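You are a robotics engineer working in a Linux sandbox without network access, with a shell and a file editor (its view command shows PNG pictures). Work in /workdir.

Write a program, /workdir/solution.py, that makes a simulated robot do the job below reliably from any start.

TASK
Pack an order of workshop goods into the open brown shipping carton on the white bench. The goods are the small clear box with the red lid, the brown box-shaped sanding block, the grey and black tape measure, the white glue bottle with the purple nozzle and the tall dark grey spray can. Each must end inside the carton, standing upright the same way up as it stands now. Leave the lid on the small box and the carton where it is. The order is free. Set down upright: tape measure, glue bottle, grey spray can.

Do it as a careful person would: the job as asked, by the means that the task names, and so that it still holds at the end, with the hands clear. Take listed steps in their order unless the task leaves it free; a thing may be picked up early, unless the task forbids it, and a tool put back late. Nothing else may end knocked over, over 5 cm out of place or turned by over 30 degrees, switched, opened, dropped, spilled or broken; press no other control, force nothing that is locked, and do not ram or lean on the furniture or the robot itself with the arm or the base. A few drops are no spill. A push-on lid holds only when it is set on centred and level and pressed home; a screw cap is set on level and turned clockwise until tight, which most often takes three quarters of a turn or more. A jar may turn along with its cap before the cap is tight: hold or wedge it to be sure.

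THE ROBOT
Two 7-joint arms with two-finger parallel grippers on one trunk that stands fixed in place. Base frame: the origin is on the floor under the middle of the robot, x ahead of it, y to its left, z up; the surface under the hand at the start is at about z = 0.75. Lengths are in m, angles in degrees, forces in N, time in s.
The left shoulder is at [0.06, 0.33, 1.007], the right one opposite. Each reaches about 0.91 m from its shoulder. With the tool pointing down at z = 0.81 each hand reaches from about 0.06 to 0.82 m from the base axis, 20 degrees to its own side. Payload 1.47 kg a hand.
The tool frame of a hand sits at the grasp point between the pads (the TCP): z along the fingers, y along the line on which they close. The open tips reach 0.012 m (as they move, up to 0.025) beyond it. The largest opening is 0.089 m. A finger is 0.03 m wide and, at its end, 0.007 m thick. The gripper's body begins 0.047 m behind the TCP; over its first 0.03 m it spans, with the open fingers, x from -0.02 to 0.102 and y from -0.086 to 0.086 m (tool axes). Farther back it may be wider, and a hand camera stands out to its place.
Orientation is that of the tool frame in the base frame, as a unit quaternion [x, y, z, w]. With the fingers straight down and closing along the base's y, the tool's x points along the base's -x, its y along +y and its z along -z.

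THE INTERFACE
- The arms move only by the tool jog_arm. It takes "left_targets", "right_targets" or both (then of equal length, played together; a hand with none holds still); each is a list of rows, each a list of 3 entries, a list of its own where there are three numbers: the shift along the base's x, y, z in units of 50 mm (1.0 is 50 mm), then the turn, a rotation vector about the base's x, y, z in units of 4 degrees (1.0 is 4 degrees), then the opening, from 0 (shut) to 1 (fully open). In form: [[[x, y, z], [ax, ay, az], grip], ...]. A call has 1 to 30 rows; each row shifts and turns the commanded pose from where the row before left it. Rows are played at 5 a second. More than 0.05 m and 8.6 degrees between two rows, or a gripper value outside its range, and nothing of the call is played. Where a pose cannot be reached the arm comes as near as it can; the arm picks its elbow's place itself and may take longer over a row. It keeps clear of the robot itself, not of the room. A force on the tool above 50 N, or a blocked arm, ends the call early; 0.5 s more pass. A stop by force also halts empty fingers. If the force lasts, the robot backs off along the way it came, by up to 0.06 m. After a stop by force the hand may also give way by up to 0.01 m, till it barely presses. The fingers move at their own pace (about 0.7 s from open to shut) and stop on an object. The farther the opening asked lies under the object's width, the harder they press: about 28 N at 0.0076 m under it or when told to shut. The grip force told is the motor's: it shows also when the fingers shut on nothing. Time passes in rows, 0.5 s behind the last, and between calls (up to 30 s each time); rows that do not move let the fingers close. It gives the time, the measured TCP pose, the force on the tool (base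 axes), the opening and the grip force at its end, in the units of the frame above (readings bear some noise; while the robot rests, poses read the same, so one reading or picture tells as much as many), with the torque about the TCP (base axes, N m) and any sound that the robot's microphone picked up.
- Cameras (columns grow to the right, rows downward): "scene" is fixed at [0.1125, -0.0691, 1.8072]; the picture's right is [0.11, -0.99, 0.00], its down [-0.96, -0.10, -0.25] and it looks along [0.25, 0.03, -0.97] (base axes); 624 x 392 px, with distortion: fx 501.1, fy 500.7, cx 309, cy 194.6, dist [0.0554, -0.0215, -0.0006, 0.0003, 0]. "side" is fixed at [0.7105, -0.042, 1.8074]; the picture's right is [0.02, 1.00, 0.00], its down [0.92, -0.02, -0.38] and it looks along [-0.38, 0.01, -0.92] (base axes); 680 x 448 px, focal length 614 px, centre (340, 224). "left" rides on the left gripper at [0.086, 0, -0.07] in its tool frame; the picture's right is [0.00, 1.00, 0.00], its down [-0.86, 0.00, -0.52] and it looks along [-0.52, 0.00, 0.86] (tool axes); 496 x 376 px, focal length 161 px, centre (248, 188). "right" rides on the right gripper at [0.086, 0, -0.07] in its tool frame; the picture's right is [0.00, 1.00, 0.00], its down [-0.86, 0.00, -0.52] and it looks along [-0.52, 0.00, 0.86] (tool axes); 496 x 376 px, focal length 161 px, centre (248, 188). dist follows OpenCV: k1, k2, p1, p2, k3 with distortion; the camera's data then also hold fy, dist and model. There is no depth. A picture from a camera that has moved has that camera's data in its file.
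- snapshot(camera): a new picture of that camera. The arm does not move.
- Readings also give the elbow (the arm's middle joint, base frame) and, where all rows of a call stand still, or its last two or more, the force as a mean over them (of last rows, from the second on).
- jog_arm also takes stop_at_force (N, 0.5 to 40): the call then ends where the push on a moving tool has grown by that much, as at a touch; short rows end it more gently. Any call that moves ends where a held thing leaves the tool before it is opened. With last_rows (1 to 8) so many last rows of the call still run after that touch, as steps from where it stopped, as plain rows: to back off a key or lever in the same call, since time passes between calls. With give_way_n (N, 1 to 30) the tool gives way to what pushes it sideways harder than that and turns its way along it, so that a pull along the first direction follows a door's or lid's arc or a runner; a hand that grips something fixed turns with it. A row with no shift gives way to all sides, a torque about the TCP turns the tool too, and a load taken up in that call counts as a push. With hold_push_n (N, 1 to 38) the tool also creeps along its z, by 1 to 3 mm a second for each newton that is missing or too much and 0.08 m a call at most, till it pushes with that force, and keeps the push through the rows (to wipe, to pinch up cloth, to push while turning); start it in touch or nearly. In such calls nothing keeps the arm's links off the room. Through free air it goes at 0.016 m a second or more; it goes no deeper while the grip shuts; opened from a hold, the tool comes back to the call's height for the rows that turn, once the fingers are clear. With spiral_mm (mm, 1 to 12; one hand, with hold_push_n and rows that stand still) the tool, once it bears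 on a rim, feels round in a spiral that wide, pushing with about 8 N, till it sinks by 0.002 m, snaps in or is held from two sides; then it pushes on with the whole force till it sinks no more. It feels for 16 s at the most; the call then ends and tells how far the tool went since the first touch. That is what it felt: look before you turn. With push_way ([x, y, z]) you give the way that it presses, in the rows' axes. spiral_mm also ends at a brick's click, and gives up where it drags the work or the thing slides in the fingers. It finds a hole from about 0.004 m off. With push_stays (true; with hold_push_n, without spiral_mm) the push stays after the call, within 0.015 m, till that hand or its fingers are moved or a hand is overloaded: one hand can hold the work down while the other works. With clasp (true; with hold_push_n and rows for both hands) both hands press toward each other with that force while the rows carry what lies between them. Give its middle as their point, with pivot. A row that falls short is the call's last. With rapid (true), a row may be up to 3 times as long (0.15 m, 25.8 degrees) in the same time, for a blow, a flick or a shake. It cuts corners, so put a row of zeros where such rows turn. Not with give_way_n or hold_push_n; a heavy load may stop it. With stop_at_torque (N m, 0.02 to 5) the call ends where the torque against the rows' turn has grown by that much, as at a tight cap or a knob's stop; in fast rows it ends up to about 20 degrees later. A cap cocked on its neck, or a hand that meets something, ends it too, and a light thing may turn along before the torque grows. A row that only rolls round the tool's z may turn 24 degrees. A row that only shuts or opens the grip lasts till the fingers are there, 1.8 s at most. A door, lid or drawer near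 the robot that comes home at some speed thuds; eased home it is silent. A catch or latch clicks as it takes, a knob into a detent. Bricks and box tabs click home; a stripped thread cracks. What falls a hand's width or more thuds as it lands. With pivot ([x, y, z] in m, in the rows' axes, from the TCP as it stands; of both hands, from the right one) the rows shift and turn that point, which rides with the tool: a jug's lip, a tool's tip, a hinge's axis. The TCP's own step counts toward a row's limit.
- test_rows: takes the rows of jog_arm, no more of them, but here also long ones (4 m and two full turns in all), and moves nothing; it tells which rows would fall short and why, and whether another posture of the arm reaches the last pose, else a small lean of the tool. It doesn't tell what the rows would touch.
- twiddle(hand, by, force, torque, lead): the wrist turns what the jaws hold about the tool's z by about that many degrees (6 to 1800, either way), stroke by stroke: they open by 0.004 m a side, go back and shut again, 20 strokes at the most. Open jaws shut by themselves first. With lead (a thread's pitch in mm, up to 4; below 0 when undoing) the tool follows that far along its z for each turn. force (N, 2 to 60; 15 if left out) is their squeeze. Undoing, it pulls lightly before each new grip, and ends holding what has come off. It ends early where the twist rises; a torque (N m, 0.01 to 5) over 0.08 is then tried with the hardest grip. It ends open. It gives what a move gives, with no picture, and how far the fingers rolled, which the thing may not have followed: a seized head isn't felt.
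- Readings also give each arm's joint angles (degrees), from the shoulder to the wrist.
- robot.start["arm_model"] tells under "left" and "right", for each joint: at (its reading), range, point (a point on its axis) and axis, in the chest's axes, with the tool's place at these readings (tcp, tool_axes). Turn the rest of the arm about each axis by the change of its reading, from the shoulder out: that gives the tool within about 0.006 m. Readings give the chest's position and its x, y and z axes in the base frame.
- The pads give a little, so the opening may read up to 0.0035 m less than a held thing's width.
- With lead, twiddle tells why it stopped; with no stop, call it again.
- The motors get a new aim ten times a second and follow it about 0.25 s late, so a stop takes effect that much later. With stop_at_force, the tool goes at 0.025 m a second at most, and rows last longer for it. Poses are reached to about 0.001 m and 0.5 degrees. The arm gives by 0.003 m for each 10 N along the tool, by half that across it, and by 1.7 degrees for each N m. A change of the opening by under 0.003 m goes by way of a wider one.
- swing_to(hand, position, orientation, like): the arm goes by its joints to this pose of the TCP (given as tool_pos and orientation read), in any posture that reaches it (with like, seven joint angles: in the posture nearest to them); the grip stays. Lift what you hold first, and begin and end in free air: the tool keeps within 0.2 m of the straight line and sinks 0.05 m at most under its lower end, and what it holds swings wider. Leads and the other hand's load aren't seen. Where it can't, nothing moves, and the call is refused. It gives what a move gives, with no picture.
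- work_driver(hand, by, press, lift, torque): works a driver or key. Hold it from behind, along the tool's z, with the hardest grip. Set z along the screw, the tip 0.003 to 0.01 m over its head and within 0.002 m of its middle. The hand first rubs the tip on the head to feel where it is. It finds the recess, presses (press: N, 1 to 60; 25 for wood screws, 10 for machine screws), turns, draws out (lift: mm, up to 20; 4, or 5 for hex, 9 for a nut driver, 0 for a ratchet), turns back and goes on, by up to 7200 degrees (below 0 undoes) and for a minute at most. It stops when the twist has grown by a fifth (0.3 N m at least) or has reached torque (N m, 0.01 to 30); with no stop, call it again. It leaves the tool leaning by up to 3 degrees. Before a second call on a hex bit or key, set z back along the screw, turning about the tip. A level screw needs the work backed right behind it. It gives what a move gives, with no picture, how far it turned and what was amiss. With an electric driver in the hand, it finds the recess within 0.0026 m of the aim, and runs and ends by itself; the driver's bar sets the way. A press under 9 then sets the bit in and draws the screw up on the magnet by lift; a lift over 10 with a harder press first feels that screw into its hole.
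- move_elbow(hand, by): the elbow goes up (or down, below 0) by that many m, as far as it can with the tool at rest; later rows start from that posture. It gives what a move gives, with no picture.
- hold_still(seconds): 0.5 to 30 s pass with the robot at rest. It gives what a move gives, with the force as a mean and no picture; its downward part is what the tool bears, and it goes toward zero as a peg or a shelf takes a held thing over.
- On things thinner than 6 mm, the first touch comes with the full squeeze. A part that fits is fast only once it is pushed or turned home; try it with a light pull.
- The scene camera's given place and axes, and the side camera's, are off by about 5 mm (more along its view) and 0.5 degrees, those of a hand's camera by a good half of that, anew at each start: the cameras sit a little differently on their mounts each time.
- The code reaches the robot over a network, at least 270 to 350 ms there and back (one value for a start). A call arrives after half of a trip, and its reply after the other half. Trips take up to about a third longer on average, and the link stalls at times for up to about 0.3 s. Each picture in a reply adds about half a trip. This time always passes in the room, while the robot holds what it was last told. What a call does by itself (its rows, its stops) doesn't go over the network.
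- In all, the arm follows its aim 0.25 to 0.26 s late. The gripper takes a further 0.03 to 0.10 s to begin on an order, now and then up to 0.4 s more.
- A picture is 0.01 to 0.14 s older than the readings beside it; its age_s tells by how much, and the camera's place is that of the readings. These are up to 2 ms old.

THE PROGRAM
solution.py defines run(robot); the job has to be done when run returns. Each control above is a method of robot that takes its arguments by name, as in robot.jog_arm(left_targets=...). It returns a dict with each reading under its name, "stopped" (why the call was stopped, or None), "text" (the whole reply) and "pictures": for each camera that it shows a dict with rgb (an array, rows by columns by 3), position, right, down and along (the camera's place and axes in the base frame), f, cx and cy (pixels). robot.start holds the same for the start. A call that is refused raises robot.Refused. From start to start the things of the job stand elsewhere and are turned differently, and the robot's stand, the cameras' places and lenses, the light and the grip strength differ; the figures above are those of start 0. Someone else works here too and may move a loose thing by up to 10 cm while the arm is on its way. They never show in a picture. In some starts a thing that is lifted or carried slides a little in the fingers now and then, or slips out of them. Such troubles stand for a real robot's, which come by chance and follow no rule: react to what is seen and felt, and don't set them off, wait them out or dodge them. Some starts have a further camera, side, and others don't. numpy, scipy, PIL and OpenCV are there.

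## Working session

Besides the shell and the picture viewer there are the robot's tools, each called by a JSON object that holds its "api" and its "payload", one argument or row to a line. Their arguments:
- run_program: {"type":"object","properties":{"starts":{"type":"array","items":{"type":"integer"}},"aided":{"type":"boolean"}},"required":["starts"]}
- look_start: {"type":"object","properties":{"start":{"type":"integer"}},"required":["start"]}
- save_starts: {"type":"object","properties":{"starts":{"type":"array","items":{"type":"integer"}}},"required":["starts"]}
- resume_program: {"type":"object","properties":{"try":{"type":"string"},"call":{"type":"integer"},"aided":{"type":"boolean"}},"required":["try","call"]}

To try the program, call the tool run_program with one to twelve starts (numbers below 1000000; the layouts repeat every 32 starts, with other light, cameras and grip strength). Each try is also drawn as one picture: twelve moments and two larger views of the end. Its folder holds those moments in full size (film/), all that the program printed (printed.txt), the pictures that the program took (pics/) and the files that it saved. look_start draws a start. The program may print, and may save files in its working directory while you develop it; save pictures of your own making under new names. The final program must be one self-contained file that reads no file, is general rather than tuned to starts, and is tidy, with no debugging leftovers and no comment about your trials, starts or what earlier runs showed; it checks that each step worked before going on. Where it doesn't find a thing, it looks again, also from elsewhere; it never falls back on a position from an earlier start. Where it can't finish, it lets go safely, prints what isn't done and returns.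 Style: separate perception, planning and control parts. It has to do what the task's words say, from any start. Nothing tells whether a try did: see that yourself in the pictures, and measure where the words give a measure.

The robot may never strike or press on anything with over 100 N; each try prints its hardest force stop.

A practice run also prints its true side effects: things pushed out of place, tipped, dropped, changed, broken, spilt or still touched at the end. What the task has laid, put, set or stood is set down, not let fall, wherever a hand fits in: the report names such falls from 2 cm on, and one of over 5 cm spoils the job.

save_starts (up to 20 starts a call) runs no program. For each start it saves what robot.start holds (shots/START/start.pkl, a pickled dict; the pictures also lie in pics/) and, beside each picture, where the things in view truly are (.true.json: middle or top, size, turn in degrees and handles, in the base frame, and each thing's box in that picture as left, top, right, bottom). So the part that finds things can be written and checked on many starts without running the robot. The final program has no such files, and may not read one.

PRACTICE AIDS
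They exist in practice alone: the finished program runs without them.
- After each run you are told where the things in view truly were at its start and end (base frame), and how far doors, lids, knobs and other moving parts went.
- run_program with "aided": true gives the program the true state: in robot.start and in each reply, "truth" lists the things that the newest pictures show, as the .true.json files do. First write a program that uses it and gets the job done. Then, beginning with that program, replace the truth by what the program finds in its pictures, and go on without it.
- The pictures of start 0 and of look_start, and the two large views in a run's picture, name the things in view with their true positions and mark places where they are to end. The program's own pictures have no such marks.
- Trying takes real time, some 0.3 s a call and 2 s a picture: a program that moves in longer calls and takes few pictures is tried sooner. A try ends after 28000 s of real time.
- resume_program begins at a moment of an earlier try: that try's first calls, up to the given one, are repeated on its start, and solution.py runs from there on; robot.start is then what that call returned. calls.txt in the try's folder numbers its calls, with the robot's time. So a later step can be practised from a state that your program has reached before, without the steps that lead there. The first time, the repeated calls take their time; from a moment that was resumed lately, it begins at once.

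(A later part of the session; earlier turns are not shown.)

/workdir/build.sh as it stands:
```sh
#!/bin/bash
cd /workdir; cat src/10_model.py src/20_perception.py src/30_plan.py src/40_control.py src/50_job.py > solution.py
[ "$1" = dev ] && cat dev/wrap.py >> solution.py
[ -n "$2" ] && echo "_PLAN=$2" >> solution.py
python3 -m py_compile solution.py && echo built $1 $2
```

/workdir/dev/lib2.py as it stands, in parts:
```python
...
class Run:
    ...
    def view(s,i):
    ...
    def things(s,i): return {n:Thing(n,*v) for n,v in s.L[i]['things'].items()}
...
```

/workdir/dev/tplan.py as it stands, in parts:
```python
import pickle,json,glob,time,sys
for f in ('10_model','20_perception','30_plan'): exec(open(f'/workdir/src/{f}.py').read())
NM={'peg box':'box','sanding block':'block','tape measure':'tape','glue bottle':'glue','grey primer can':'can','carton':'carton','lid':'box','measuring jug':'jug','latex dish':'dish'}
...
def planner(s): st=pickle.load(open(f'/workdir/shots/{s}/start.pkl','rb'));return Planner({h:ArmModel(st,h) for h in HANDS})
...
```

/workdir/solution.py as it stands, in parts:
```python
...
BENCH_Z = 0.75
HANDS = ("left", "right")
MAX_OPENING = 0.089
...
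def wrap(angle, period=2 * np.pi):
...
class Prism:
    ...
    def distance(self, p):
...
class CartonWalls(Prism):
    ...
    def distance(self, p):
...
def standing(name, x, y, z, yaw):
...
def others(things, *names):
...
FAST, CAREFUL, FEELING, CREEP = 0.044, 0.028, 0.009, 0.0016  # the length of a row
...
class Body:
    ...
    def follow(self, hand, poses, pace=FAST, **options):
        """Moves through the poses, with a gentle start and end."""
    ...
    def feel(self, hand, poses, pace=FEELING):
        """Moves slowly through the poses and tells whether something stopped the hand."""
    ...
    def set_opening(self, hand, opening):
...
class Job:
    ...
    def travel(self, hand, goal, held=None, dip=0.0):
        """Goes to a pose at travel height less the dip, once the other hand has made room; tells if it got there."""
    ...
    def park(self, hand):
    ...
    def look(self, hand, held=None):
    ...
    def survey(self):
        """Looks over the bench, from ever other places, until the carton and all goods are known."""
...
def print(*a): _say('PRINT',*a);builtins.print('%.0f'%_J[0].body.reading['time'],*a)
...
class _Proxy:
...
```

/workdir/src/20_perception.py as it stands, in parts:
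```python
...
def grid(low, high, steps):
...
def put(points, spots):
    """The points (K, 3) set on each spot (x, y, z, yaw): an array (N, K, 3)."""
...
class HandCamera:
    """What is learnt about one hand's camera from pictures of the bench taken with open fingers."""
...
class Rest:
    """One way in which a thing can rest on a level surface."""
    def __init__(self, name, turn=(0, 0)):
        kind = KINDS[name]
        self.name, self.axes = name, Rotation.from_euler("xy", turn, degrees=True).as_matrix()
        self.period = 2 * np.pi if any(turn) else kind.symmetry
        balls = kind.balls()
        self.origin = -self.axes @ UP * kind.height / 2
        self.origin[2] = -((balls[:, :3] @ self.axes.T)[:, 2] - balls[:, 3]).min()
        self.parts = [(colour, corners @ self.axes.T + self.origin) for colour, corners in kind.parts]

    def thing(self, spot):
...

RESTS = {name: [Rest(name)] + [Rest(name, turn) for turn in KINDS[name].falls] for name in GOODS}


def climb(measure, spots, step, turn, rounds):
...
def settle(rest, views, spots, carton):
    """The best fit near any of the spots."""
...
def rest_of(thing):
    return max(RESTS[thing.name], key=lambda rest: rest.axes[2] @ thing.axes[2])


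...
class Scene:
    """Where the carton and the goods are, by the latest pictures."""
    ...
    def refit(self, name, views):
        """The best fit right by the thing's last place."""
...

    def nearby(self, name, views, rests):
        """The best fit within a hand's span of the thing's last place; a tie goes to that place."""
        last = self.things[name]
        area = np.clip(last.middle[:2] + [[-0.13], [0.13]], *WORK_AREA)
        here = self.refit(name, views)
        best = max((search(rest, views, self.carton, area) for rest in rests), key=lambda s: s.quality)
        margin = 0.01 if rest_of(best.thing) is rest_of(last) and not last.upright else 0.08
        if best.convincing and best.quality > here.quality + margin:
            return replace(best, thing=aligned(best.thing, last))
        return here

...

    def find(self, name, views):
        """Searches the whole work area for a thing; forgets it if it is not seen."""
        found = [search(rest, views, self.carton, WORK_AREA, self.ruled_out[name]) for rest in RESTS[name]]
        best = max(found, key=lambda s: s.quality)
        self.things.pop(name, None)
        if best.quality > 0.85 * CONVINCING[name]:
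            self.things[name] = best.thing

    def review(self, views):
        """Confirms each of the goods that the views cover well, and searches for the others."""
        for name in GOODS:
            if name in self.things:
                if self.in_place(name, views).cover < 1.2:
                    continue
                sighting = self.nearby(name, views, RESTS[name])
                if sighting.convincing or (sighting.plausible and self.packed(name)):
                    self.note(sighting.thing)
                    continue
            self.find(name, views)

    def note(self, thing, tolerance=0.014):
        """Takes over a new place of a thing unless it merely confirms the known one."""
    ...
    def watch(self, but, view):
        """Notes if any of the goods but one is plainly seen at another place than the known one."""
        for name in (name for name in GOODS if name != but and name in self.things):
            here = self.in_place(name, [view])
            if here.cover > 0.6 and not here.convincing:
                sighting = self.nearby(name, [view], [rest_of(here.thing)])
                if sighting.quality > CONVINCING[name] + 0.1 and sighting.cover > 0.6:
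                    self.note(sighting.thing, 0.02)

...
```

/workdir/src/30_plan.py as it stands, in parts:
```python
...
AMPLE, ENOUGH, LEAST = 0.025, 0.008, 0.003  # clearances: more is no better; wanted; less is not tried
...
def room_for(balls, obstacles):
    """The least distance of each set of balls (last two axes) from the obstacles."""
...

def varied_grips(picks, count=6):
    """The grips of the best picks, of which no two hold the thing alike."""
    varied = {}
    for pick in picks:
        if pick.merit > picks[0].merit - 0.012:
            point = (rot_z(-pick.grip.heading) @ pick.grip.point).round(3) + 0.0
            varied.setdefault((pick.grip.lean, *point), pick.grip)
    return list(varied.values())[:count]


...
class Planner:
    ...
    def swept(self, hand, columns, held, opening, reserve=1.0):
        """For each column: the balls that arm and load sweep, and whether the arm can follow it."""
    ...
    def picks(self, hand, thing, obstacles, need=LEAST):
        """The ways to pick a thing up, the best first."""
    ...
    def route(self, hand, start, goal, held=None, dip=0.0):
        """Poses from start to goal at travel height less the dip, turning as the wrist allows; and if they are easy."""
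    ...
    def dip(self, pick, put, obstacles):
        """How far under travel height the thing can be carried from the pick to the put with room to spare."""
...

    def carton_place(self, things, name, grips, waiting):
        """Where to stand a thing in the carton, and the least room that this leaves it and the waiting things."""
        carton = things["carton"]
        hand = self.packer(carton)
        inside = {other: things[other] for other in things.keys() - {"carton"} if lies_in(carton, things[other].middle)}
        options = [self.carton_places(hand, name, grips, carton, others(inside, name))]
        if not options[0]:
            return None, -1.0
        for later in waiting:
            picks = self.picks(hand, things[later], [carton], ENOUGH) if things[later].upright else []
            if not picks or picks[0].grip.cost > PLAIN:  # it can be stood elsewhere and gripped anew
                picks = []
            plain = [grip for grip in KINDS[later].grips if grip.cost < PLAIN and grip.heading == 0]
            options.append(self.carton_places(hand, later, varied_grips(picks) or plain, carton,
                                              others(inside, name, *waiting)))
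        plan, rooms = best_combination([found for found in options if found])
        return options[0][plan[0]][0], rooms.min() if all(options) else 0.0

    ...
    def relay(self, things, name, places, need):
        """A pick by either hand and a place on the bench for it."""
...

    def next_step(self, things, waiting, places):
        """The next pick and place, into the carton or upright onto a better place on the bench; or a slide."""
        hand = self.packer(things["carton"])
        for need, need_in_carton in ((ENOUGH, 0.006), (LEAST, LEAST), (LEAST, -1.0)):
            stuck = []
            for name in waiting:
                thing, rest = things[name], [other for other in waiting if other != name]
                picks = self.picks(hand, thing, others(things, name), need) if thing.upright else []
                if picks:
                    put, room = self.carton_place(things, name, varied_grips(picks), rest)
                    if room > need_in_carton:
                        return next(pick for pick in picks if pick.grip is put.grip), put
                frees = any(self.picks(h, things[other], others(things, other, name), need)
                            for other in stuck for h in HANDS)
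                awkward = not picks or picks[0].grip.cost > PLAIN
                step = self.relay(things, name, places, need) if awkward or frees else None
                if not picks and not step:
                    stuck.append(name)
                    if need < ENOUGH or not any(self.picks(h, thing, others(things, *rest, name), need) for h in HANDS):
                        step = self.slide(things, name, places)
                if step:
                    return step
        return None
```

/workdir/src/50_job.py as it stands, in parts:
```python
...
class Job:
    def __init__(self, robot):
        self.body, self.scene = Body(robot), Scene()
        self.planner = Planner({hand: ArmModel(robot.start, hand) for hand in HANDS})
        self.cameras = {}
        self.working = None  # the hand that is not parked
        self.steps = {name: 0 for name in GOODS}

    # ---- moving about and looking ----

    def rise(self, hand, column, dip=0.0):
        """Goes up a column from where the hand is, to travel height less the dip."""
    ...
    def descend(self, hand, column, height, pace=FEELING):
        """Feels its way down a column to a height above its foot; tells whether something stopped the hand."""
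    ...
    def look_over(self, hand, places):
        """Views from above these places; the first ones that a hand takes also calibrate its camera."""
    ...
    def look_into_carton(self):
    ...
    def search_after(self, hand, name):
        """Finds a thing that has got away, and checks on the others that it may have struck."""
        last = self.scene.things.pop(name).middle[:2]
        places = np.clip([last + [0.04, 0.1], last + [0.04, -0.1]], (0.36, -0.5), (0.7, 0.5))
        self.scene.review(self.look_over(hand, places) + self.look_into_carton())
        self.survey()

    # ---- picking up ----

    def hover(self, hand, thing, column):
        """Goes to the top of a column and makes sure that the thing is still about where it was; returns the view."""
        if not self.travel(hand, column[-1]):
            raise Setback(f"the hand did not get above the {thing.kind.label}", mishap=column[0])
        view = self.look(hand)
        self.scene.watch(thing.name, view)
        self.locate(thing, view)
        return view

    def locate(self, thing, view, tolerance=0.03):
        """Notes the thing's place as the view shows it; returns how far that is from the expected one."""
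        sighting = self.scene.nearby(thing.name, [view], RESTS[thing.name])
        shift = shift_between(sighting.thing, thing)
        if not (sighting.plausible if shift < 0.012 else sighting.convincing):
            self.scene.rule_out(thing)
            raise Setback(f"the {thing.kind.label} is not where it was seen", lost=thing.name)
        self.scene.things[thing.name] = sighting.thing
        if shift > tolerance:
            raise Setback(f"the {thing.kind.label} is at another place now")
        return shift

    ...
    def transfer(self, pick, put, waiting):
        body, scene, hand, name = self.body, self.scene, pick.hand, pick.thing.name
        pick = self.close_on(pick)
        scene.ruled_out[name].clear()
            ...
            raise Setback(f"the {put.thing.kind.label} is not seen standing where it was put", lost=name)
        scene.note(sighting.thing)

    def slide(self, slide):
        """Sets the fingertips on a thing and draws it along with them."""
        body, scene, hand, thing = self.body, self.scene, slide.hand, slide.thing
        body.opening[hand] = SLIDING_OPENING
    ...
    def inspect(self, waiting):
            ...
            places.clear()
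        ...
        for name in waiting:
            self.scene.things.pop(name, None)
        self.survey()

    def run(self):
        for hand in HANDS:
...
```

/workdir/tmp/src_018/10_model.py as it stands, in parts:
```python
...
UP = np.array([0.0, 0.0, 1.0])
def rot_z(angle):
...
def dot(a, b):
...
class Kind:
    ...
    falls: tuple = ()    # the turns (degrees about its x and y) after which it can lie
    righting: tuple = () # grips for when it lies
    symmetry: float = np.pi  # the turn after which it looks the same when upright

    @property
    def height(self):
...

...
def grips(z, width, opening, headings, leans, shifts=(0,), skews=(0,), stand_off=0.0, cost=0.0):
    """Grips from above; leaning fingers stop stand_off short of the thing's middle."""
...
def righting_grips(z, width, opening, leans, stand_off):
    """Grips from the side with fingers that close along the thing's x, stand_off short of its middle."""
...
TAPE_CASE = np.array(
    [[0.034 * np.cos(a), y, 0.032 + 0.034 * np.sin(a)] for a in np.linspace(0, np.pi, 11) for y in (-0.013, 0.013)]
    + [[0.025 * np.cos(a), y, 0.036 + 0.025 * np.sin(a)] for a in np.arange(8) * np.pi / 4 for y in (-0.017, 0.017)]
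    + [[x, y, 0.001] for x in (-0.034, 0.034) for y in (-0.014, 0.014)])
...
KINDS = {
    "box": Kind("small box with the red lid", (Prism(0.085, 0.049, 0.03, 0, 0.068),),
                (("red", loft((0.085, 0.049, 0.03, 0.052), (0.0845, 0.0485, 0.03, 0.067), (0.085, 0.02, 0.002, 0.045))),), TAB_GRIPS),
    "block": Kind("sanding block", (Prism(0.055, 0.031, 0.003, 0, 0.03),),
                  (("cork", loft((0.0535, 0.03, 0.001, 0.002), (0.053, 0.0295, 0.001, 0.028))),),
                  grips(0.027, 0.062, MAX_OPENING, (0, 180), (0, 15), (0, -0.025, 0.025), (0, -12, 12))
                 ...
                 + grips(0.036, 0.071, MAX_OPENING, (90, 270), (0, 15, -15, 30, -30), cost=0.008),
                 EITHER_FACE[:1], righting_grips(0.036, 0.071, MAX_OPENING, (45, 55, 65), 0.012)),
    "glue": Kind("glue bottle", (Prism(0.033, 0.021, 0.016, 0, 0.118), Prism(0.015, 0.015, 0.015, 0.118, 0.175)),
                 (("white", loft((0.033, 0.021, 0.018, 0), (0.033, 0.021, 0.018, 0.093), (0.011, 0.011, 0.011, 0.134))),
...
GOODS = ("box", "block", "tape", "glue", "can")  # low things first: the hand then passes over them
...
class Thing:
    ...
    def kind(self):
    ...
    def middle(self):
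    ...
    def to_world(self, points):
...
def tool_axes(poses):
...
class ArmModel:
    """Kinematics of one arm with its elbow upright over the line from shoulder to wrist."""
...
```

```bash
cd /workdir && cat dev/troll.py; grep -n "INJECT\|tape.*tilt\| pic 2[5-9]\| pic 3[0-7]" runs/016_start25/log.txt | cut -c1-150 | head -30; cat dev/crop.py; sed -n 88,112p runs/016_start25/calls.txt
```

```text
exec(open('/workdir/dev/lib2.py').read())
RS=[Rest('tape'),Rest('tape',(0,103)),Rest('tape',(0,90)),Rest('tape',(0,180))]
for r in RS[1:]:
    r.origin[2]-=min(c[:,2].min() for _,c in r.parts)-0.001;r.parts=[(a,c@r.axes.T+r.origin) for a,c in KINDS['tape'].parts]
def test(R,I):
    V=[R.view(i) for i in I];t=R.L[I[-1]]['T']['tape'];c=R.things(I[-1])['carton'];o=[]
    for r in RS:
        sp=np.array([[*t['centre'][:2],.75+.006*lies_in(c,np.array(t['centre'])),np.radians(t['yaw'])+k] for k in(0,np.pi)])
        o.append(max(settle(r,V,s[None],c).quality for s in sp))
    return 't%d '%t['tilt']+' '.join('%.2f'%x for x in o)
R=Run('016_start25',60)
for I in([29],[32],[33],[34],[32,33],[29,32,33],[36],[42]): print(I,test(R,I))
for d in sorted(glob.glob('/workdir/runs/01[56]*')):
    R=Run(d.split('/')[-1],60);I=None
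    for i,e in enumerate(R.L):
        if e['tag'].startswith('close_on') and 'tape' in e['things'] and R.L[i-1]['tag'].startswith('hover') and np.linalg.norm(e['things']['tape'][0][:2]-e['reading'][e['cam']+'_tool_pos'][:2])<.04: I=i;break
    if I: print(R.name,'survey',test(R,[0,1,2,3,4,5,6][:6]+[6]),'| hover',test(R,[I-1]),'| low',test(R,[I]),'| grip',test(R,[I+1]),flush=True)
167:330   pic 25 right hover<close_on<transfer
171:339   pic 26 right close_on<transfer<take
176:344   pic 27 right close_on<transfer<take
181:350 INJECT tape carry 0.23 6 28
187:362   pic 28 right look_over<search_after<take
190:367   pic 29 right look_over<search_after<take
193:372   pic 30 right look_over<look_into_carton<search_after
196:377   pic 31 right look_over<look_into_carton<search_after
202:377   find tape(0.393,-0.293,86)[e 1,6,-22 tilt103] q0.47 c0.7 cpu 1.7
207:377   next_step right tape(0.393,-0.293,86)[e 1,6,-22 tilt103] room 10 lean 30 pose [ 0.391 -0.308  0.798  1.499  0.524] -> right tape(0.511,-0.20
210:393   pic 32 right hover<close_on<transfer
211:393   refit tape(0.393,-0.301,114)[e 1,-2,6 tilt103] q0.68 c1.0 cpu 0.0
212:393   nearby tape(0.393,-0.301,114)[e 1,-2,6 tilt103] q0.68 c1.0 cpu 0.2
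214:404   pic 33 right close_on<transfer<take
215:404   refit tape(0.393,-0.299,112)[e 1,-0,4 tilt103] q0.68 c1.0 cpu 0.0
216:404   nearby tape(0.393,-0.299,112)[e 1,-0,4 tilt103] q0.68 c1.0 cpu 0.2
217:404   refit tape(0.393,-0.299,113)[e 1,-0,5 tilt103] q0.71 c2.0 cpu 0.0
219:409   pic 34 right close_on<transfer<take
220:409   refit tape(0.393,-0.299,111)[e 1,-0,3 tilt103] q0.59 c1.0 cpu 0.0
221:409   has_moved False tape(0.393,-0.299,113)[e 1,-0,5 tilt103] q0.67 c1.0 cpu 0.0
227:429   pic 35 right check_place<set_down<transfer
233:447   pic 36 right transfer<take<pack
234:447   refit tape(0.514,-0.197,-123)[e 4,4,0 tilt103] q0.51 c1.0 cpu 0.0
239:456   pic 37 right hover<close_on<transfer
272:496   refit tape(0.512,-0.198,-120)[e 2,3,3 tilt103] q0.48 c2.0 cpu 0.0
273:496   nearby tape(0.512,-0.198,-120)[e 2,3,3 tilt103] q0.48 c2.0 cpu 0.9
315:553   refit tape(0.511,-0.197,-114)[e 1,4,9 tilt103] q0.54 c2.0 cpu 0.0
316:553   nearby tape(0.511,-0.197,-114)[e 1,4,9 tilt103] q0.54 c2.0 cpu 0.8
324:570   refit tape(0.508,-0.201,-145)[e -2,-0,-22 tilt103] q0.00 c0.5 cpu 0.0
325:570   nearby tape(0.508,-0.201,-145)[e -2,-0,-22 tilt103] q0.00 c0.5 cpu 0.1
exec(open('/workdir/dev/lib2.py').read())
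ims=[];R={};n=sys.argv[2];size=float(sys.argv[3])
for a in sys.argv[4:]:
    d,I=a.split(':')
    if d not in R: R[d]=Run(d,400)
    for i in I.split(','):
        i=int(i);v=R[d].view(i);t=R[d].L[i]['T'][n];c,sc=v.project(np.array(t['centre']));w=int(min(size*sc,240))
        im=cv2.resize(cv2.getRectSubPix(v.picture['rgb'],(w,w),tuple(map(float,c))),(220,220),interpolation=cv2.INTER_CUBIC)
        im=np.uint8(255*(im/255)**0.7);cv2.putText(im,'%s:%d t%d'%(d[9:],i,t['tilt']),(4,14),0,.5,(255,0,0),1);ims.append(im)
sheet(ims,7,'/workdir/tmp/'+sys.argv[1]+'.png')
88 281.5 s jog_arm
89 285.9 s jog_arm
90 286.3 s snapshot
91 296.9 s jog_arm
92 299.1 s jog_arm
93 300.6 s jog_arm
94 303.7 s jog_arm
95 304.1 s snapshot
96 307.8 s jog_arm
97 310.4 s swing_to
98 312.0 s jog_arm
99 312.4 s snapshot
100 316.1 s jog_arm
101 317.8 s swing_to
102 319.4 s jog_arm
103 319.8 s snapshot
104 323.7 s jog_arm
105 328.1 s swing_to
106 329.8 s jog_arm
107 330.2 s snapshot
108 339.0 s jog_arm
109 339.4 s snapshot
110 344.2 s jog_arm
111 344.6 s snapshot
112 346.5 s jog_arm
```

```bash
cd /workdir && cat > dev/e9.py <<'E'

def run(robot):
    job=Job(_Proxy(robot));_J.append(job);b=job.body;P=job.planner;h='right'
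    try:
        for hand in HANDS: job.park(hand)
        job.survey()
        def truth():
            t=_T['tape'];print('tape',t['centre'],t['yaw'],t['tilt']);return standing('tape',*t['centre'][:2],BENCH_Z,np.radians(t['yaw']))
        def views(t):
            b.opening[h]=MAX_OPENING
            for side in (1,-1):
                hd=t.yaw+side*np.pi/2;d=np.r_[np.cos(hd),np.sin(hd)]
                job.travel(h,np.r_[t.origin[:2],1.05,hd,0])
                for z,s,lean in ((0.17,0,0),(0.17,0.06,0),(0.17,0,-.5),(0.11,0,-.5),(0.11,0.04,-.3),(0.11,0.04,0),(0.11,0,0)):
                    b.follow(h,[np.r_[t.origin[:2]+s*d,BENCH_Z+z,hd,lean]]);job.look(h)
        def roll(t,way):
            b.opening[h]=0.06;hd=t.yaw if abs(wrap(t.yaw+np.pi/2))<np.pi/2 else t.yaw+np.pi
            l0,l1=np.radians([-45,55])[::way];d=np.r_[np.cos(hd),np.sin(hd)]
            def at(l,z): return np.r_[t.origin[:2]-0.008*np.sin(l)*d,BENCH_Z+z,hd,l]
            job.travel(h,at(l0,0.3));b.follow(h,[at(l0,0.12)]);b.feel(h,[at(l0,0.045)]);b.set_opening(h,0)
            b.follow(h,[at(l0,0.1),at(l1,0.1)],CAREFUL);b.feel(h,[at(l1,0.03)],0.003);b.set_opening(h,0.06);b.follow(h,[at(l1,0.2)]);job.look(h)
        t=truth();views(t);roll(t,1);t=truth();views(t);roll(t,-1);t=truth();roll(t,-1);t=truth();views(t)
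    except Exception: print(traceback.format_exc()[-900:])
    finally: pickle.dump(dict(log=_L,start={k:v for k,v in robot.start.items() if k!='pictures'}),open('log2.pkl','wb'))
E
./build.sh dev; cat dev/e9.py >> solution.py; python3 - <<'E'
import sys;sys.argv=['x']
exec(open('/workdir/dev/tplan.py').read().split("if __name__")[0])
for s in range(32):
    try: W=truth(s)
    except: continue
    if 'tape' in W: print(s,W['tape'].origin[:2].round(2),round(np.degrees(W['tape'].yaw)),round(min(o.distance(W['tape'].middle) for o in others(W,'tape')),2),end=' | ')
E
```

```text
built dev
0 [0.48 0.08] -174 0.06 | 1 [0.4  0.14] -102 0.09 | 3 [0.53 0.09] -74 0.12 | 4 [0.54 0.13] 39 0.07 | 5 [ 0.35 -0.  ] 109 0.08 | 6 [0.4  0.01] 67 0.14 | 7 [ 0.41 -0.01] 76 0.09 | 8 [0.47 0.14] 24 0.14 | 9 [0.32 0.05] -166 0.12 | 10 [0.47 0.16] 73 0.1 | 11 [ 0.35 -0.11] 167 0.06 | 12 [ 0.4  -0.06] -166 0.05 | 13 [0.34 0.05] -143 0.1 | 15 [ 0.53 -0.1 ] -155 0.06 | 16 [0.33 0.24] 98 0.09 | 17 [ 0.37 -0.07] 145 0.06 | 18 [0.39 0.06] 135 0.19 | 19 [ 0.32 -0.02] 141 0.1 | 20 [0.48 0.11] 180 0.04 | 21 [0.48 0.12] -122 0.08 | 22 [ 0.4  -0.05] -164 0.06 | 23 [ 0.33 -0.04] 81 0.07 | 24 [ 0.43 -0.05] -94 0.06 | 25 [ 0.26 -0.13] 106 0.06 | 26 [ 0.38 -0.01] 86 0.07 | 27 [0.42 0.05] -167 0.12 | 28 [ 0.35 -0.07] -4 0.13 | 29 [0.36 0.  ] 41 0.1 | 30 [0.32 0.  ] 64 0.09 | 31 [0.4  0.16] 63 0.08 | 
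```

{"api": "run_program", "payload": {
  "starts": [6],
  "aided": true
}}

```text
start 6: the program ran to its end; ended at 330 s after 168 calls; force stops 0; side effects: tape measure tipped; picture: runs/021_start6/film.png
truly, at the start (base frame, m): peg box middle [0.35, -0.34, 0.78], turned -90.0 degrees; carton top [0.671, -0.213, 0.756], turned 174.0 degrees; sanding block middle [0.355, -0.2, 0.765], turned 11.0 degrees; tape measure middle [0.395, 0.007, 0.783], turned 67.0 degrees; glue bottle middle [0.477, 0.378, 0.837], turned -17.0 degrees; grey primer can middle [0.373, 0.257, 0.857], turned 167.0 degrees; lid middle [0.35, -0.34, 0.809], turned -90.0 degrees; measuring jug middle [0.685, 0.24, 0.822], turned -30.0 degrees; open cardboard box middle [0.669, -0.21, 0.86], turned 174.0 degrees; latex dish middle [0.7, 0.065, 0.775], turned -90.0 degrees; tiny coir wisp middle [0.266, -0.448, 0.754]; pale coir ply middle [0.415, -0.529, 0.752], its own corners [[0.246, -0.465, 0.752], [0.249, -0.564, 0.752], [0.582, -0.626, 0.752], [0.587, -0.443, 0.752]], 100% lying open; long coir sheet middle [0.425, -0.529, 0.751], its own corners [[0.226, -0.464, 0.751], [0.228, -0.564, 0.751], [0.622, -0.626, 0.751], [0.629, -0.446, 0.751]], 100% lying open
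truly, at the end (base frame, m): peg box middle [0.35, -0.34, 0.78], turned -90.0 degrees; carton top [0.69, -0.224, 0.756], turned 172.0 degrees; sanding block middle [0.355, -0.2, 0.765], turned 11.0 degrees; tape measure middle [0.4, 0.017, 0.784], turned -112.0 degrees; glue bottle middle [0.477, 0.378, 0.837], turned -17.0 degrees; grey primer can middle [0.373, 0.257, 0.857], turned 167.0 degrees; latex dish middle [0.7, 0.065, 0.775], turned -90.0 degrees; measuring jug middle [0.685, 0.24, 0.822], turned -30.0 degrees; lid middle [0.35, -0.34, 0.809], turned -90.0 degrees; open cardboard box middle [0.688, -0.221, 0.86], turned 172.0 degrees
48 tape [0.395, 0.007, 0.783] 67.0 1
150 tape [0.395, 0.005, 0.784] -116.0 103
242 tape [0.397, 0.011, 0.783] 64.0 1
275 tape [0.4, 0.017, 0.784] -112.0 101
```

```bash
cd /workdir && grep -c " pic " runs/021_start6/log.txt; grep " pic " runs/021_start6/log.txt | awk '{print $3,$5}' | tr '\n' ' ' | cut -c1-600; echo; python3 dev/crop.py a tape 0.13 021_start6:6,7,8,9,10,11,12,20,21,22,23,24,25,26,27,28,29,30,31,32,33,34,37,38,39,40,41,42,43,44,45,46,47,48,49
```

```text
51
0 look_over<survey<run 1 look_over<survey<run 2 look_over<survey<run 3 look_over<survey<run 4 look_over<look_into_carton<survey 5 look_over<look_into_carton<survey 6 views<run<<module> 7 views<run<<module> 8 views<run<<module> 9 views<run<<module> 10 views<run<<module> 11 views<run<<module> 12 views<run<<module> 13 views<run<<module> 14 views<run<<module> 15 views<run<<module> 16 views<run<<module> 17 views<run<<module> 18 views<run<<module> 19 views<run<<module> 20 roll<run<<module> 21 views<run<<module> 22 views<run<<module> 23 views<run<<module> 24 views<run<<module> 25 views<run<<module> 2
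```

View /workdir/tmp/a.png

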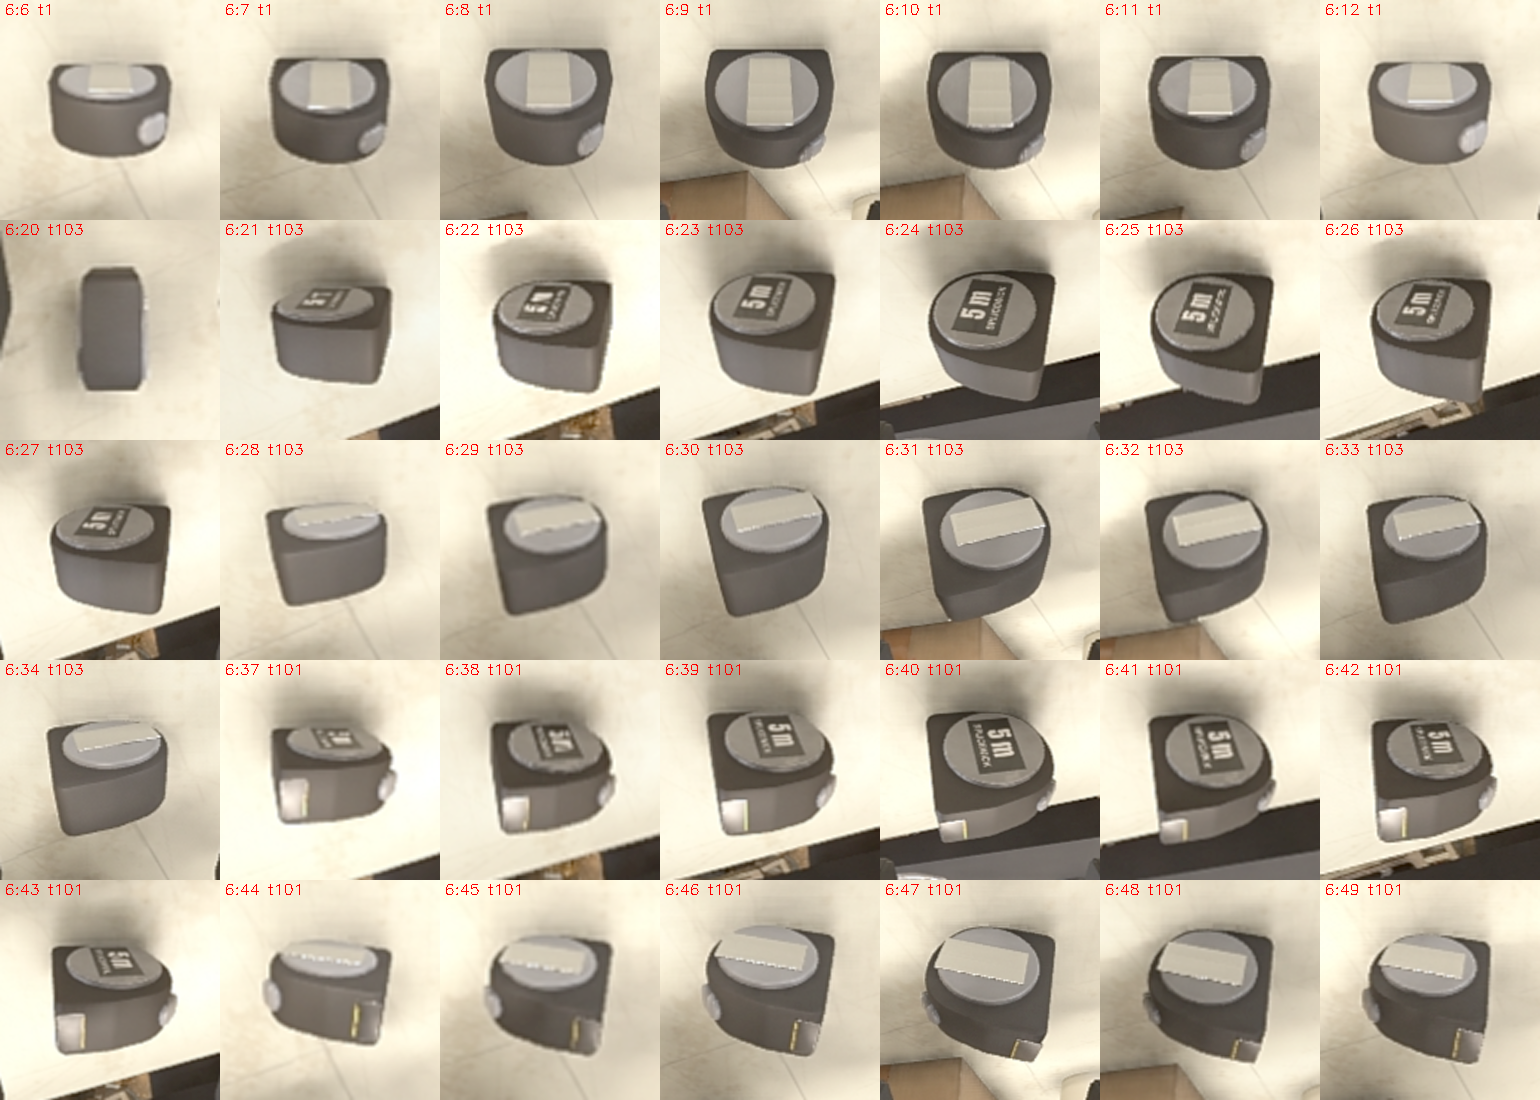

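```bash
cd /workdir && cat > dev/troll2.py <<'E'
exec(open('/workdir/dev/lib2.py').read())
R=Run('021_start6',60);V={i:R.view(i) for i in range(6,51)}
carton=R.things(6)['carton']
def case(hx,zc,r,hy,foot,zs):
    prof=[[r*np.cos(a),zc+r*np.sin(a)] for a in np.linspace(0.2,np.pi-0.2,9)]+[[s*hx,z] for s in(1,-1) for z in(foot,zs)]+[[s*(hx-.003),0.0005] for s in (1,-1)]
    return np.array([[x,y,z] for x,z in prof for y in(-hy,hy)]+[[0.025*np.cos(a),y,0.036+0.025*np.sin(a)] for a in np.arange(8)*np.pi/4 for y in(-0.0165,0.0165)])
def rest(C,turn):
    r=Rest('tape',turn);P=C@r.axes.T;r.origin=-r.axes@UP*0.0335;r.origin[2]=-P[:,2].min()+0.0005;r.parts=[('black',P+r.origin)];return r
def fit(r,I):
    t=R.L[I[-1]]['T']['tape']
    sp=np.array([[*t['centre'][:2],.75,np.radians(t['yaw'])+k] for k in((0,np.pi) if r.period>4 else (0,))])
    return max((settle(r,[V[i] for i in I],s[None],carton) for s in sp),key=lambda s:s.quality)
if __name__=='__main__':
  for C in (TAPE_CASE,case(.0355,.0325,.0335,.0135,.003,.012),case(.036,.034,.032,.0135,.003,.012)):
    RS=[rest(C,(0,0)),rest(C,(0,102))]
    for k,nm in enumerate(('z.17','z.17 s.06','z.17 l-.5','z.11 l-.5','z.11 s.04 l-.3','z.11 s.04','z.11')):
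        print('%-15s'%nm,' | '.join(' '.join('%+.2f'%(fit(RS[0],[b+k+7*s]).quality-fit(RS[1],[b+k+7*s]).quality) for s in(0,1)) for b in(6,21,37)),flush=True)
    print('q',[round(float(fit(RS[b>6],[b+2,b+9]).quality),2) for b in(6,21,37)])
E
time python3 dev/troll2.py
```

```text
z.17            +0.09 +0.07 | -0.10 -0.12 | -0.01 -0.09
z.17 s.06       +0.11 +0.06 | -0.11 -0.16 | -0.06 -0.16
z.17 l-.5       +0.09 +0.09 | -0.15 -0.11 | -0.07 -0.14
z.11 l-.5       +0.10 +0.08 | -0.08 -0.23 | -0.10 -0.24
z.11 s.04 l-.3  +0.13 +0.10 | -0.06 -0.17 | -0.05 -0.21
z.11 s.04       +0.10 +0.08 | -0.10 -0.15 | -0.08 -0.09
z.11            +0.07 +0.05 | -0.17 -0.18 | +0.00 -0.12
q [0.69, 0.66, 0.55]
z.17            +0.02 +0.06 | -0.08 -0.12 | -0.03 -0.13
z.17 s.06       +0.10 +0.05 | -0.09 -0.16 | -0.08 -0.15
z.17 l-.5       +0.06 +0.08 | -0.15 -0.12 | -0.09 -0.10
z.11 l-.5       +0.12 +0.06 | -0.07 -0.24 | -0.11 -0.26
z.11 s.04 l-.3  +0.16 +0.06 | -0.06 -0.17 | -0.05 -0.19
z.11 s.04       +0.08 +0.05 | -0.15 -0.21 | -0.10 -0.18
z.11            +0.09 +0.06 | -0.16 -0.14 | -0.10 -0.12
q [0.67, 0.66, 0.57]
z.17            -0.06 -0.00 | -0.08 -0.12 | -0.05 -0.11
z.17 s.06       +0.10 +0.05 | -0.07 -0.14 | -0.05 -0.07
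z.17 l-.5       +0.03 +0.05 | -0.13 -0.12 | -0.08 -0.11
z.11 l-.5       +0.05 +0.02 | -0.06 -0.23 | -0.08 -0.18
z.11 s.04 l-.3  +0.08 +0.01 | -0.04 -0.17 | -0.06 -0.16
z.11 s.04       +0.06 +0.05 | -0.14 -0.17 | -0.07 -0.15
z.11            +0.05 +0.03 | -0.12 -0.16 | -0.09 -0.11
q [0.62, 0.67, 0.56]
real	0m14.601s
user	0m13.373s
sys	0m0.625s
```

```bash
cd /workdir && cat > dev/ed.py <<'E'
def sub(f,a,b,n=1):
    s=open(f).read();assert s.count(a)>=1,(f,a);assert n!=1 or s.count(a)==1,(f,a,s.count(a));open(f,'w').write(s.replace(a,b))
def between(f,a,b,new):
    s=open(f).read();i=s.index(a);j=s.index(b,i);open(f,'w').write(s[:i]+new+s[j:])
M,S,P,C,J=['/workdir/src/%s.py'%n for n in('10_model','20_perception','30_plan','40_control','50_job')]
E
python3 - <<'E'
exec(open('/workdir/dev/ed.py').read())
sub(M,'''    righting: tuple = () # grips for when it lies
    symmetry: float = np.pi  # the turn after which it looks the same when upright
''','''    righting: tuple = ()  # grips for when it lies
    symmetry: float = np.pi  # the turn after which it looks the same when upright
    roll: tuple = ()     # a fall after which it looks upright from above
''')
sub(M,'''EITHER_FACE[:1], righting_grips(0.036, 0.071, MAX_OPENING, (45, 55, 65), 0.012)),''',
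'''EITHER_FACE[:1], righting_grips(0.036, 0.071, MAX_OPENING, (45, 55, 65), 0.012)
                 + grips(0.041, 0.032, 0.06, (0, 180), (57, 65, -50), stand_off=0.01), roll=(0, 102)),''')
sub(S,'''        self.period = 2 * np.pi if any(turn) else kind.symmetry
        balls = kind.balls()
        self.origin = -self.axes @ UP * kind.height / 2
        self.origin[2] = -((balls[:, :3] @ self.axes.T)[:, 2] - balls[:, 3]).min()
''','''        self.period = 2 * np.pi if turn in kind.falls else kind.symmetry  # as seen from above
        self.origin = -self.axes @ UP * kind.height / 2
        self.origin[2] = -min((corners @ self.axes[2]).min() for _, corners in kind.parts) * any(turn)
''')
sub(S,'''for turn in KINDS[name].falls] for name in GOODS}
''','''for turn in KINDS[name].falls] for name in GOODS}
ROLLED = {name: Rest(name, KINDS[name].roll) for name in GOODS if KINDS[name].roll}
''')
sub(S,'''    return max(RESTS[thing.name], key=lambda rest: rest.axes[2] @ thing.axes[2])
''','''    rests = RESTS[thing.name] + [rest for rest in ROLLED.values() if rest.name == thing.name]
    return max(rests, key=lambda rest: rest.axes[2] @ thing.axes[2])
''')
sub(S,'''    def nearby(self, name, views, rests):
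        """The best fit within a hand's span of the thing's last place; a tie goes to that place."""
        last = self.things[name]
''','''    def nearby(self, name, views):
        """The best fit within a hand's span of the thing's last place; a tie goes to that place."""
        last, rests = self.things[name], RESTS[name]
        if rest_of(last) not in rests:
            rests = [ROLLED[name]] + rests[1:]
''')
sub(S,"self.nearby(name, views, RESTS[name])","self.nearby(name, views)")
sub(S,'''                sighting = self.nearby(name, [view], [rest_of(here.thing)])
''','''                sighting = self.nearby(name, [view])
''')
sub(S,'''    def find(self, name, views):''','''    def tell_roll(self, name, side_views):
        """Decides by its outline from the side whether a thing that looks upright has rolled over."""
        upright = self.refit(name, side_views)
        spot = rest_of(upright.thing).spot(upright.thing)
        rolled = [settle(ROLLED[name], side_views, spot[None] + [0, 0, 0, turn], self.carton) for turn in (0, np.pi)]
        best = max(rolled, key=lambda s: s.quality)
        if best.plausible and best.quality > upright.quality + 0.02:
            self.things[name] = best.thing

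    def find(self, name, views):''')
sub(J,"self.scene.nearby(thing.name, [view], RESTS[thing.name])","self.scene.nearby(thing.name, [view])")
sub(P,'''    def carton_place(self''','''    def side_look(self, thing, side, obstacles):
        """The hand and column whose foot gives the best look at one broad side of a low thing, or None."""
        heading = thing.yaw + side * np.pi / 2
        away, height, lean = grid((0, 0.11, -0.5), (0.1, 0.26, 0), (0.025, 0.03, 0.25)).T
        feet = thing.origin + np.outer(away, rot_z(heading)[:, 0]) + np.outer(height, UP)
        poses = np.c_[feet, np.full(len(feet), heading), lean]
        sight = feet + tool_axes(poses) @ HandCamera.PLACE - thing.middle
        shares = np.linspace(0.2, 1, 12)[:, None]
        cone = np.concatenate([thing.middle + shares * sight[:, None], 0.03 * (1 - shares) + 0 * sight[:, None, :1]], -1)
        worth = np.minimum(np.hypot(*sight.T[:2]) / dot(sight, sight), 3.5) * (room_for(cone, obstacles) > 0)
        best, best_worth = None, 0.0
        for hand in HANDS:
            columns = self.columns(hand, poses, None)
            balls, easy = self.swept(hand, columns, None, MAX_OPENING)
            worths = (worth + height) * (worth > 0) * easy * (room_for(balls, obstacles + [thing]) > 0.02)
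            if worths.max() > best_worth:
                best, best_worth = (hand, columns[worths.argmax()]), worths.max()
        return best

    def carton_place(self''')
sub(P,'''def varied_grips(picks, count=6):
    """The grips of the best picks, of which no two hold the thing alike."""
    varied = {}
    for pick in picks:
        if pick.merit > picks[0].merit - 0.012:
            point = (rot_z(-pick.grip.heading) @ pick.grip.point).round(3) + 0.0
            varied.setdefault((pick.grip.lean, *point), pick.grip)
''','''def hold_of(grip):
    """What is the same for all grips that leave a symmetric thing alike in the hand."""
    return (grip.lean, grip.width, *(rot_z(-grip.heading) @ grip.point).round(3) + 0.0)


def varied_grips(picks, count=6):
    """The grips of the best picks, of which no two hold the thing alike."""
    varied = {}
    for pick in picks:
        if pick.merit > picks[0].merit - 0.012:
            varied.setdefault(hold_of(pick.grip), pick.grip)
''')
sub(P,"                        return next(pick for pick in picks if pick.grip is put.grip), put\n","                        return self.pick_for(put, picks), put\n")
sub(P,'''    def next_step(self''','''    def pick_for(self, put, picks):
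        """The best of the picks that suit a put, with an eye on how far the wrist turns between them."""
        def merit(pick):
            poses, smooth = self.route(pick.hand, pick.loaded[-1], put.loaded[-1])
            return pick.merit - 0.0012 * abs(poses[-1, 3] - poses[0, 3]) + 0.01 * smooth

        return max((pick for pick in picks if hold_of(pick.grip) == hold_of(put.grip)), key=merit)

    def next_step(self''')
sub(J,'''        self.steps = {name: 0 for name in GOODS}
''','''        self.steps = {name: 0 for name in GOODS}
        self.fallen = set()  # things that got away and have not been seen upright for certain since
''')
sub(J,'''        self.scene.review(self.look_over(hand, places) + self.look_into_carton())
        self.survey()
''','''        self.scene.review(self.look_over(hand, places) + self.look_into_carton())
        self.survey()
        self.fallen.add(name)
        self.check_rolls()

    def check_rolls(self):
        """Looks from both sides at fallen things that may only seem upright from above."""
        things = self.scene.things
        for name in [name for name in self.fallen if name in ROLLED and name in things and things[name].upright]:
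            views = []
            for hand, column in filter(None, [self.planner.side_look(things[name], side, others(things, name))
                                              for side in (1, -1)]):
                self.body.opening[hand] = MAX_OPENING
                if self.travel(hand, column[-1]):
                    self.descend(hand, column, 0.0)
                    views.append(self.look(hand))
                    self.rise(hand, column)
            if views:
                self.scene.tell_roll(name, views)
            if things[name].upright:
                self.fallen.discard(name)
''')
sub(J,'''            self.scene.things.pop(name, None)
        self.survey()
''','''            self.scene.things.pop(name, None)
        self.survey()
        self.check_rolls()
''')
sub(J,'''        scene.note(sighting.thing)

    def slide''','''        scene.note(sighting.thing)
        if expected.upright:
            self.fallen.discard(name)

    def slide''')
E
cat > dev/troll3.py <<'E'
exec(open('/workdir/dev/lib2.py').read())
R=Run('021_start6',60);V={i:R.view(i) for i in range(6,51)}
Pl=Planner({h:ArmModel(R.start,h) for h in HANDS})
PL=grid((0.31,-0.36,.75),(0.55,0.40,.75),0.02);PL=np.c_[PL,PL[:,0]-0.265]
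for b in (6,21,37):
    for k in (0,1,2,4,6):
        sc=Scene();sc.things=R.things(b);t=R.L[b]['T']['tape'];sc.things['tape']=standing('tape',t['centre'][0]+.004,t['centre'][1]-.003,.75,np.radians(t['yaw']+8))
        sc.tell_roll('tape',[V[b+k],V[b+k+7]]);th=sc.things['tape'];print(b,k,th.upright,th.axes[:,2].round(2),th.middle.round(3),end=' | ')
    print()
    if not th.upright:
        st=Pl.relay(sc.things,'tape',PL,ENOUGH);print([(m.hand,m.loaded[0],m.room) for m in st],Pl.dip(*st,others(sc.things,'tape')))
        print('top views',[(round(float(s.quality),2),s.thing.axes[:,2].round(1)) for s in (sc.nearby('tape',[V[i]]) for i in ((20,21,27) if b==21 else (36,37,43)))])
import sys;sys.argv=['x']
exec(open('/workdir/dev/tplan.py').read().split("if __name__")[0])
for s in (0,1,3,4,11,12,15,17,20,25):
    W=truth(s);p=planner(s);t0=time.time();o=[p.side_look(W['tape'],sd,others(W,'tape')) for sd in(1,-1)]
    print(s,[x and (x[0],round(np.linalg.norm(x[1][0,:2]-W['tape'].origin[:2]),3),x[1][0,[2,4]]) for x in o],'%.1f'%(time.time()-t0))
for xy in((0,0),(.08,.05),(-.1,0)):
    W={'carton':W['carton']};W['tape']=standing('tape',*W['carton'].to_world([*xy,.006]),1.0);o=[p.side_look(W['tape'],sd,others(W,'tape')) for sd in(1,-1)]
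    print('in',[x and (x[0],round(np.linalg.norm(x[1][0,:2]-W['tape'].origin[:2]),3),x[1][0,[2,4]]) for x in o])
E
python3 dev/troll3.py
```

```text
6 0 True [0. 0. 1.] [0.399 0.004 0.784] | 6 1 True [0. 0. 1.] [0.399 0.004 0.784] | 6 2 True [0. 0. 1.] [0.399 0.004 0.784] | 6 4 True [0. 0. 1.] [0.399 0.004 0.784] | 6 6 True [0. 0. 1.] [0.399 0.004 0.784] | 
21 0 False [ 0.38  0.9  -0.21] [0.395 0.006 0.784] | 21 1 False [ 0.41  0.89 -0.21] [0.395 0.006 0.784] | 21 2 False [ 0.36  0.91 -0.21] [0.395 0.006 0.784] | 21 4 False [ 0.32  0.92 -0.21] [0.392 0.007 0.784] | 21 6 False [ 0.41  0.89 -0.21] [0.395 0.005 0.784] | 
[('left', array([ 0.399,  0.014,  0.792,  1.139, -0.646]), np.float64(0.025)), ('left', array([0.405, 0.011, 0.791, 1.047, 1.134]), np.float64(0.025))] 0.21
top views [(0.71, array([ 0.4,  0.9, -0.2])), (0.63, array([ 0.3,  0.9, -0.2])), (0.71, array([ 0.4,  0.9, -0.2]))]
37 0 False [-0.41 -0.89 -0.21] [0.399 0.017 0.784] | 37 1 False [-0.37 -0.91 -0.21] [0.399 0.017 0.784] | 37 2 False [-0.35 -0.91 -0.21] [0.399 0.017 0.784] | 37 4 False [-0.09 -0.97 -0.21] [0.398 0.015 0.784] | 37 6 False [-0.43 -0.88 -0.21] [0.399 0.017 0.784] | 
[('left', array([ 0.395,  0.008,  0.792, -2.026, -0.785]), np.float64(0.025)), ('left', array([0.418, 0.026, 0.791, 3.84 , 0.995]), np.float64(0.025))] 0.21
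top views [(0.64, array([-0.4, -0.9, -0.2])), (0.47, array([-0.4, -0.9, -0.2])), (0.56, array([-0.4, -0.9, -0.2]))]
0 [('left', np.float64(0.05), array([0.95, 0.  ])), ('left', np.float64(0.0), array([ 0.92, -0.5 ]))] 0.3
1 [('left', np.float64(0.0), array([ 0.89, -0.5 ])), ('left', np.float64(0.025), array([ 0.89, -0.5 ]))] 0.1
3 [('left', np.float64(0.0), array([ 0.89, -0.5 ])), ('left', np.float64(0.05), array([ 0.95, -0.25]))] 0.1
4 [('left', np.float64(0.025), array([ 0.89, -0.5 ])), ('left', np.float64(0.0), array([ 0.98, -0.25]))] 0.2
11 [('left', np.float64(0.0), array([ 0.89, -0.5 ])), ('left', np.float64(0.0), array([ 0.86, -0.25]))] 0.1
12 [('left', np.float64(0.0), array([ 0.89, -0.5 ])), ('left', np.float64(0.0), array([ 0.89, -0.5 ]))] 0.1
15 [('left', np.float64(0.05), array([0.95, 0.  ])), ('left', np.float64(0.0), array([0.98, 0.  ]))] 0.1
17 [('left', np.float64(0.0), array([ 0.89, -0.5 ])), ('left', np.float64(0.0), array([ 0.89, -0.5 ]))] 0.1
20 [('left', np.float64(0.0), array([ 0.89, -0.5 ])), None] 0.1
25 [('left', np.float64(0.0), array([0.86, 0.  ])), ('left', np.float64(0.0), array([ 0.89, -0.5 ]))] 0.1
in [('right', np.float64(0.0), array([0.866, 0.   ])), ('left', np.float64(0.0), array([0.866, 0.   ]))]
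in [('left', np.float64(0.0), array([ 0.896, -0.5  ])), ('right', np.float64(0.0), array([ 0.986, -0.25 ]))]
in [('right', np.float64(0.025), array([ 1.016, -0.5  ])), ('right', np.float64(0.05), array([ 0.956, -0.25 ]))]
```

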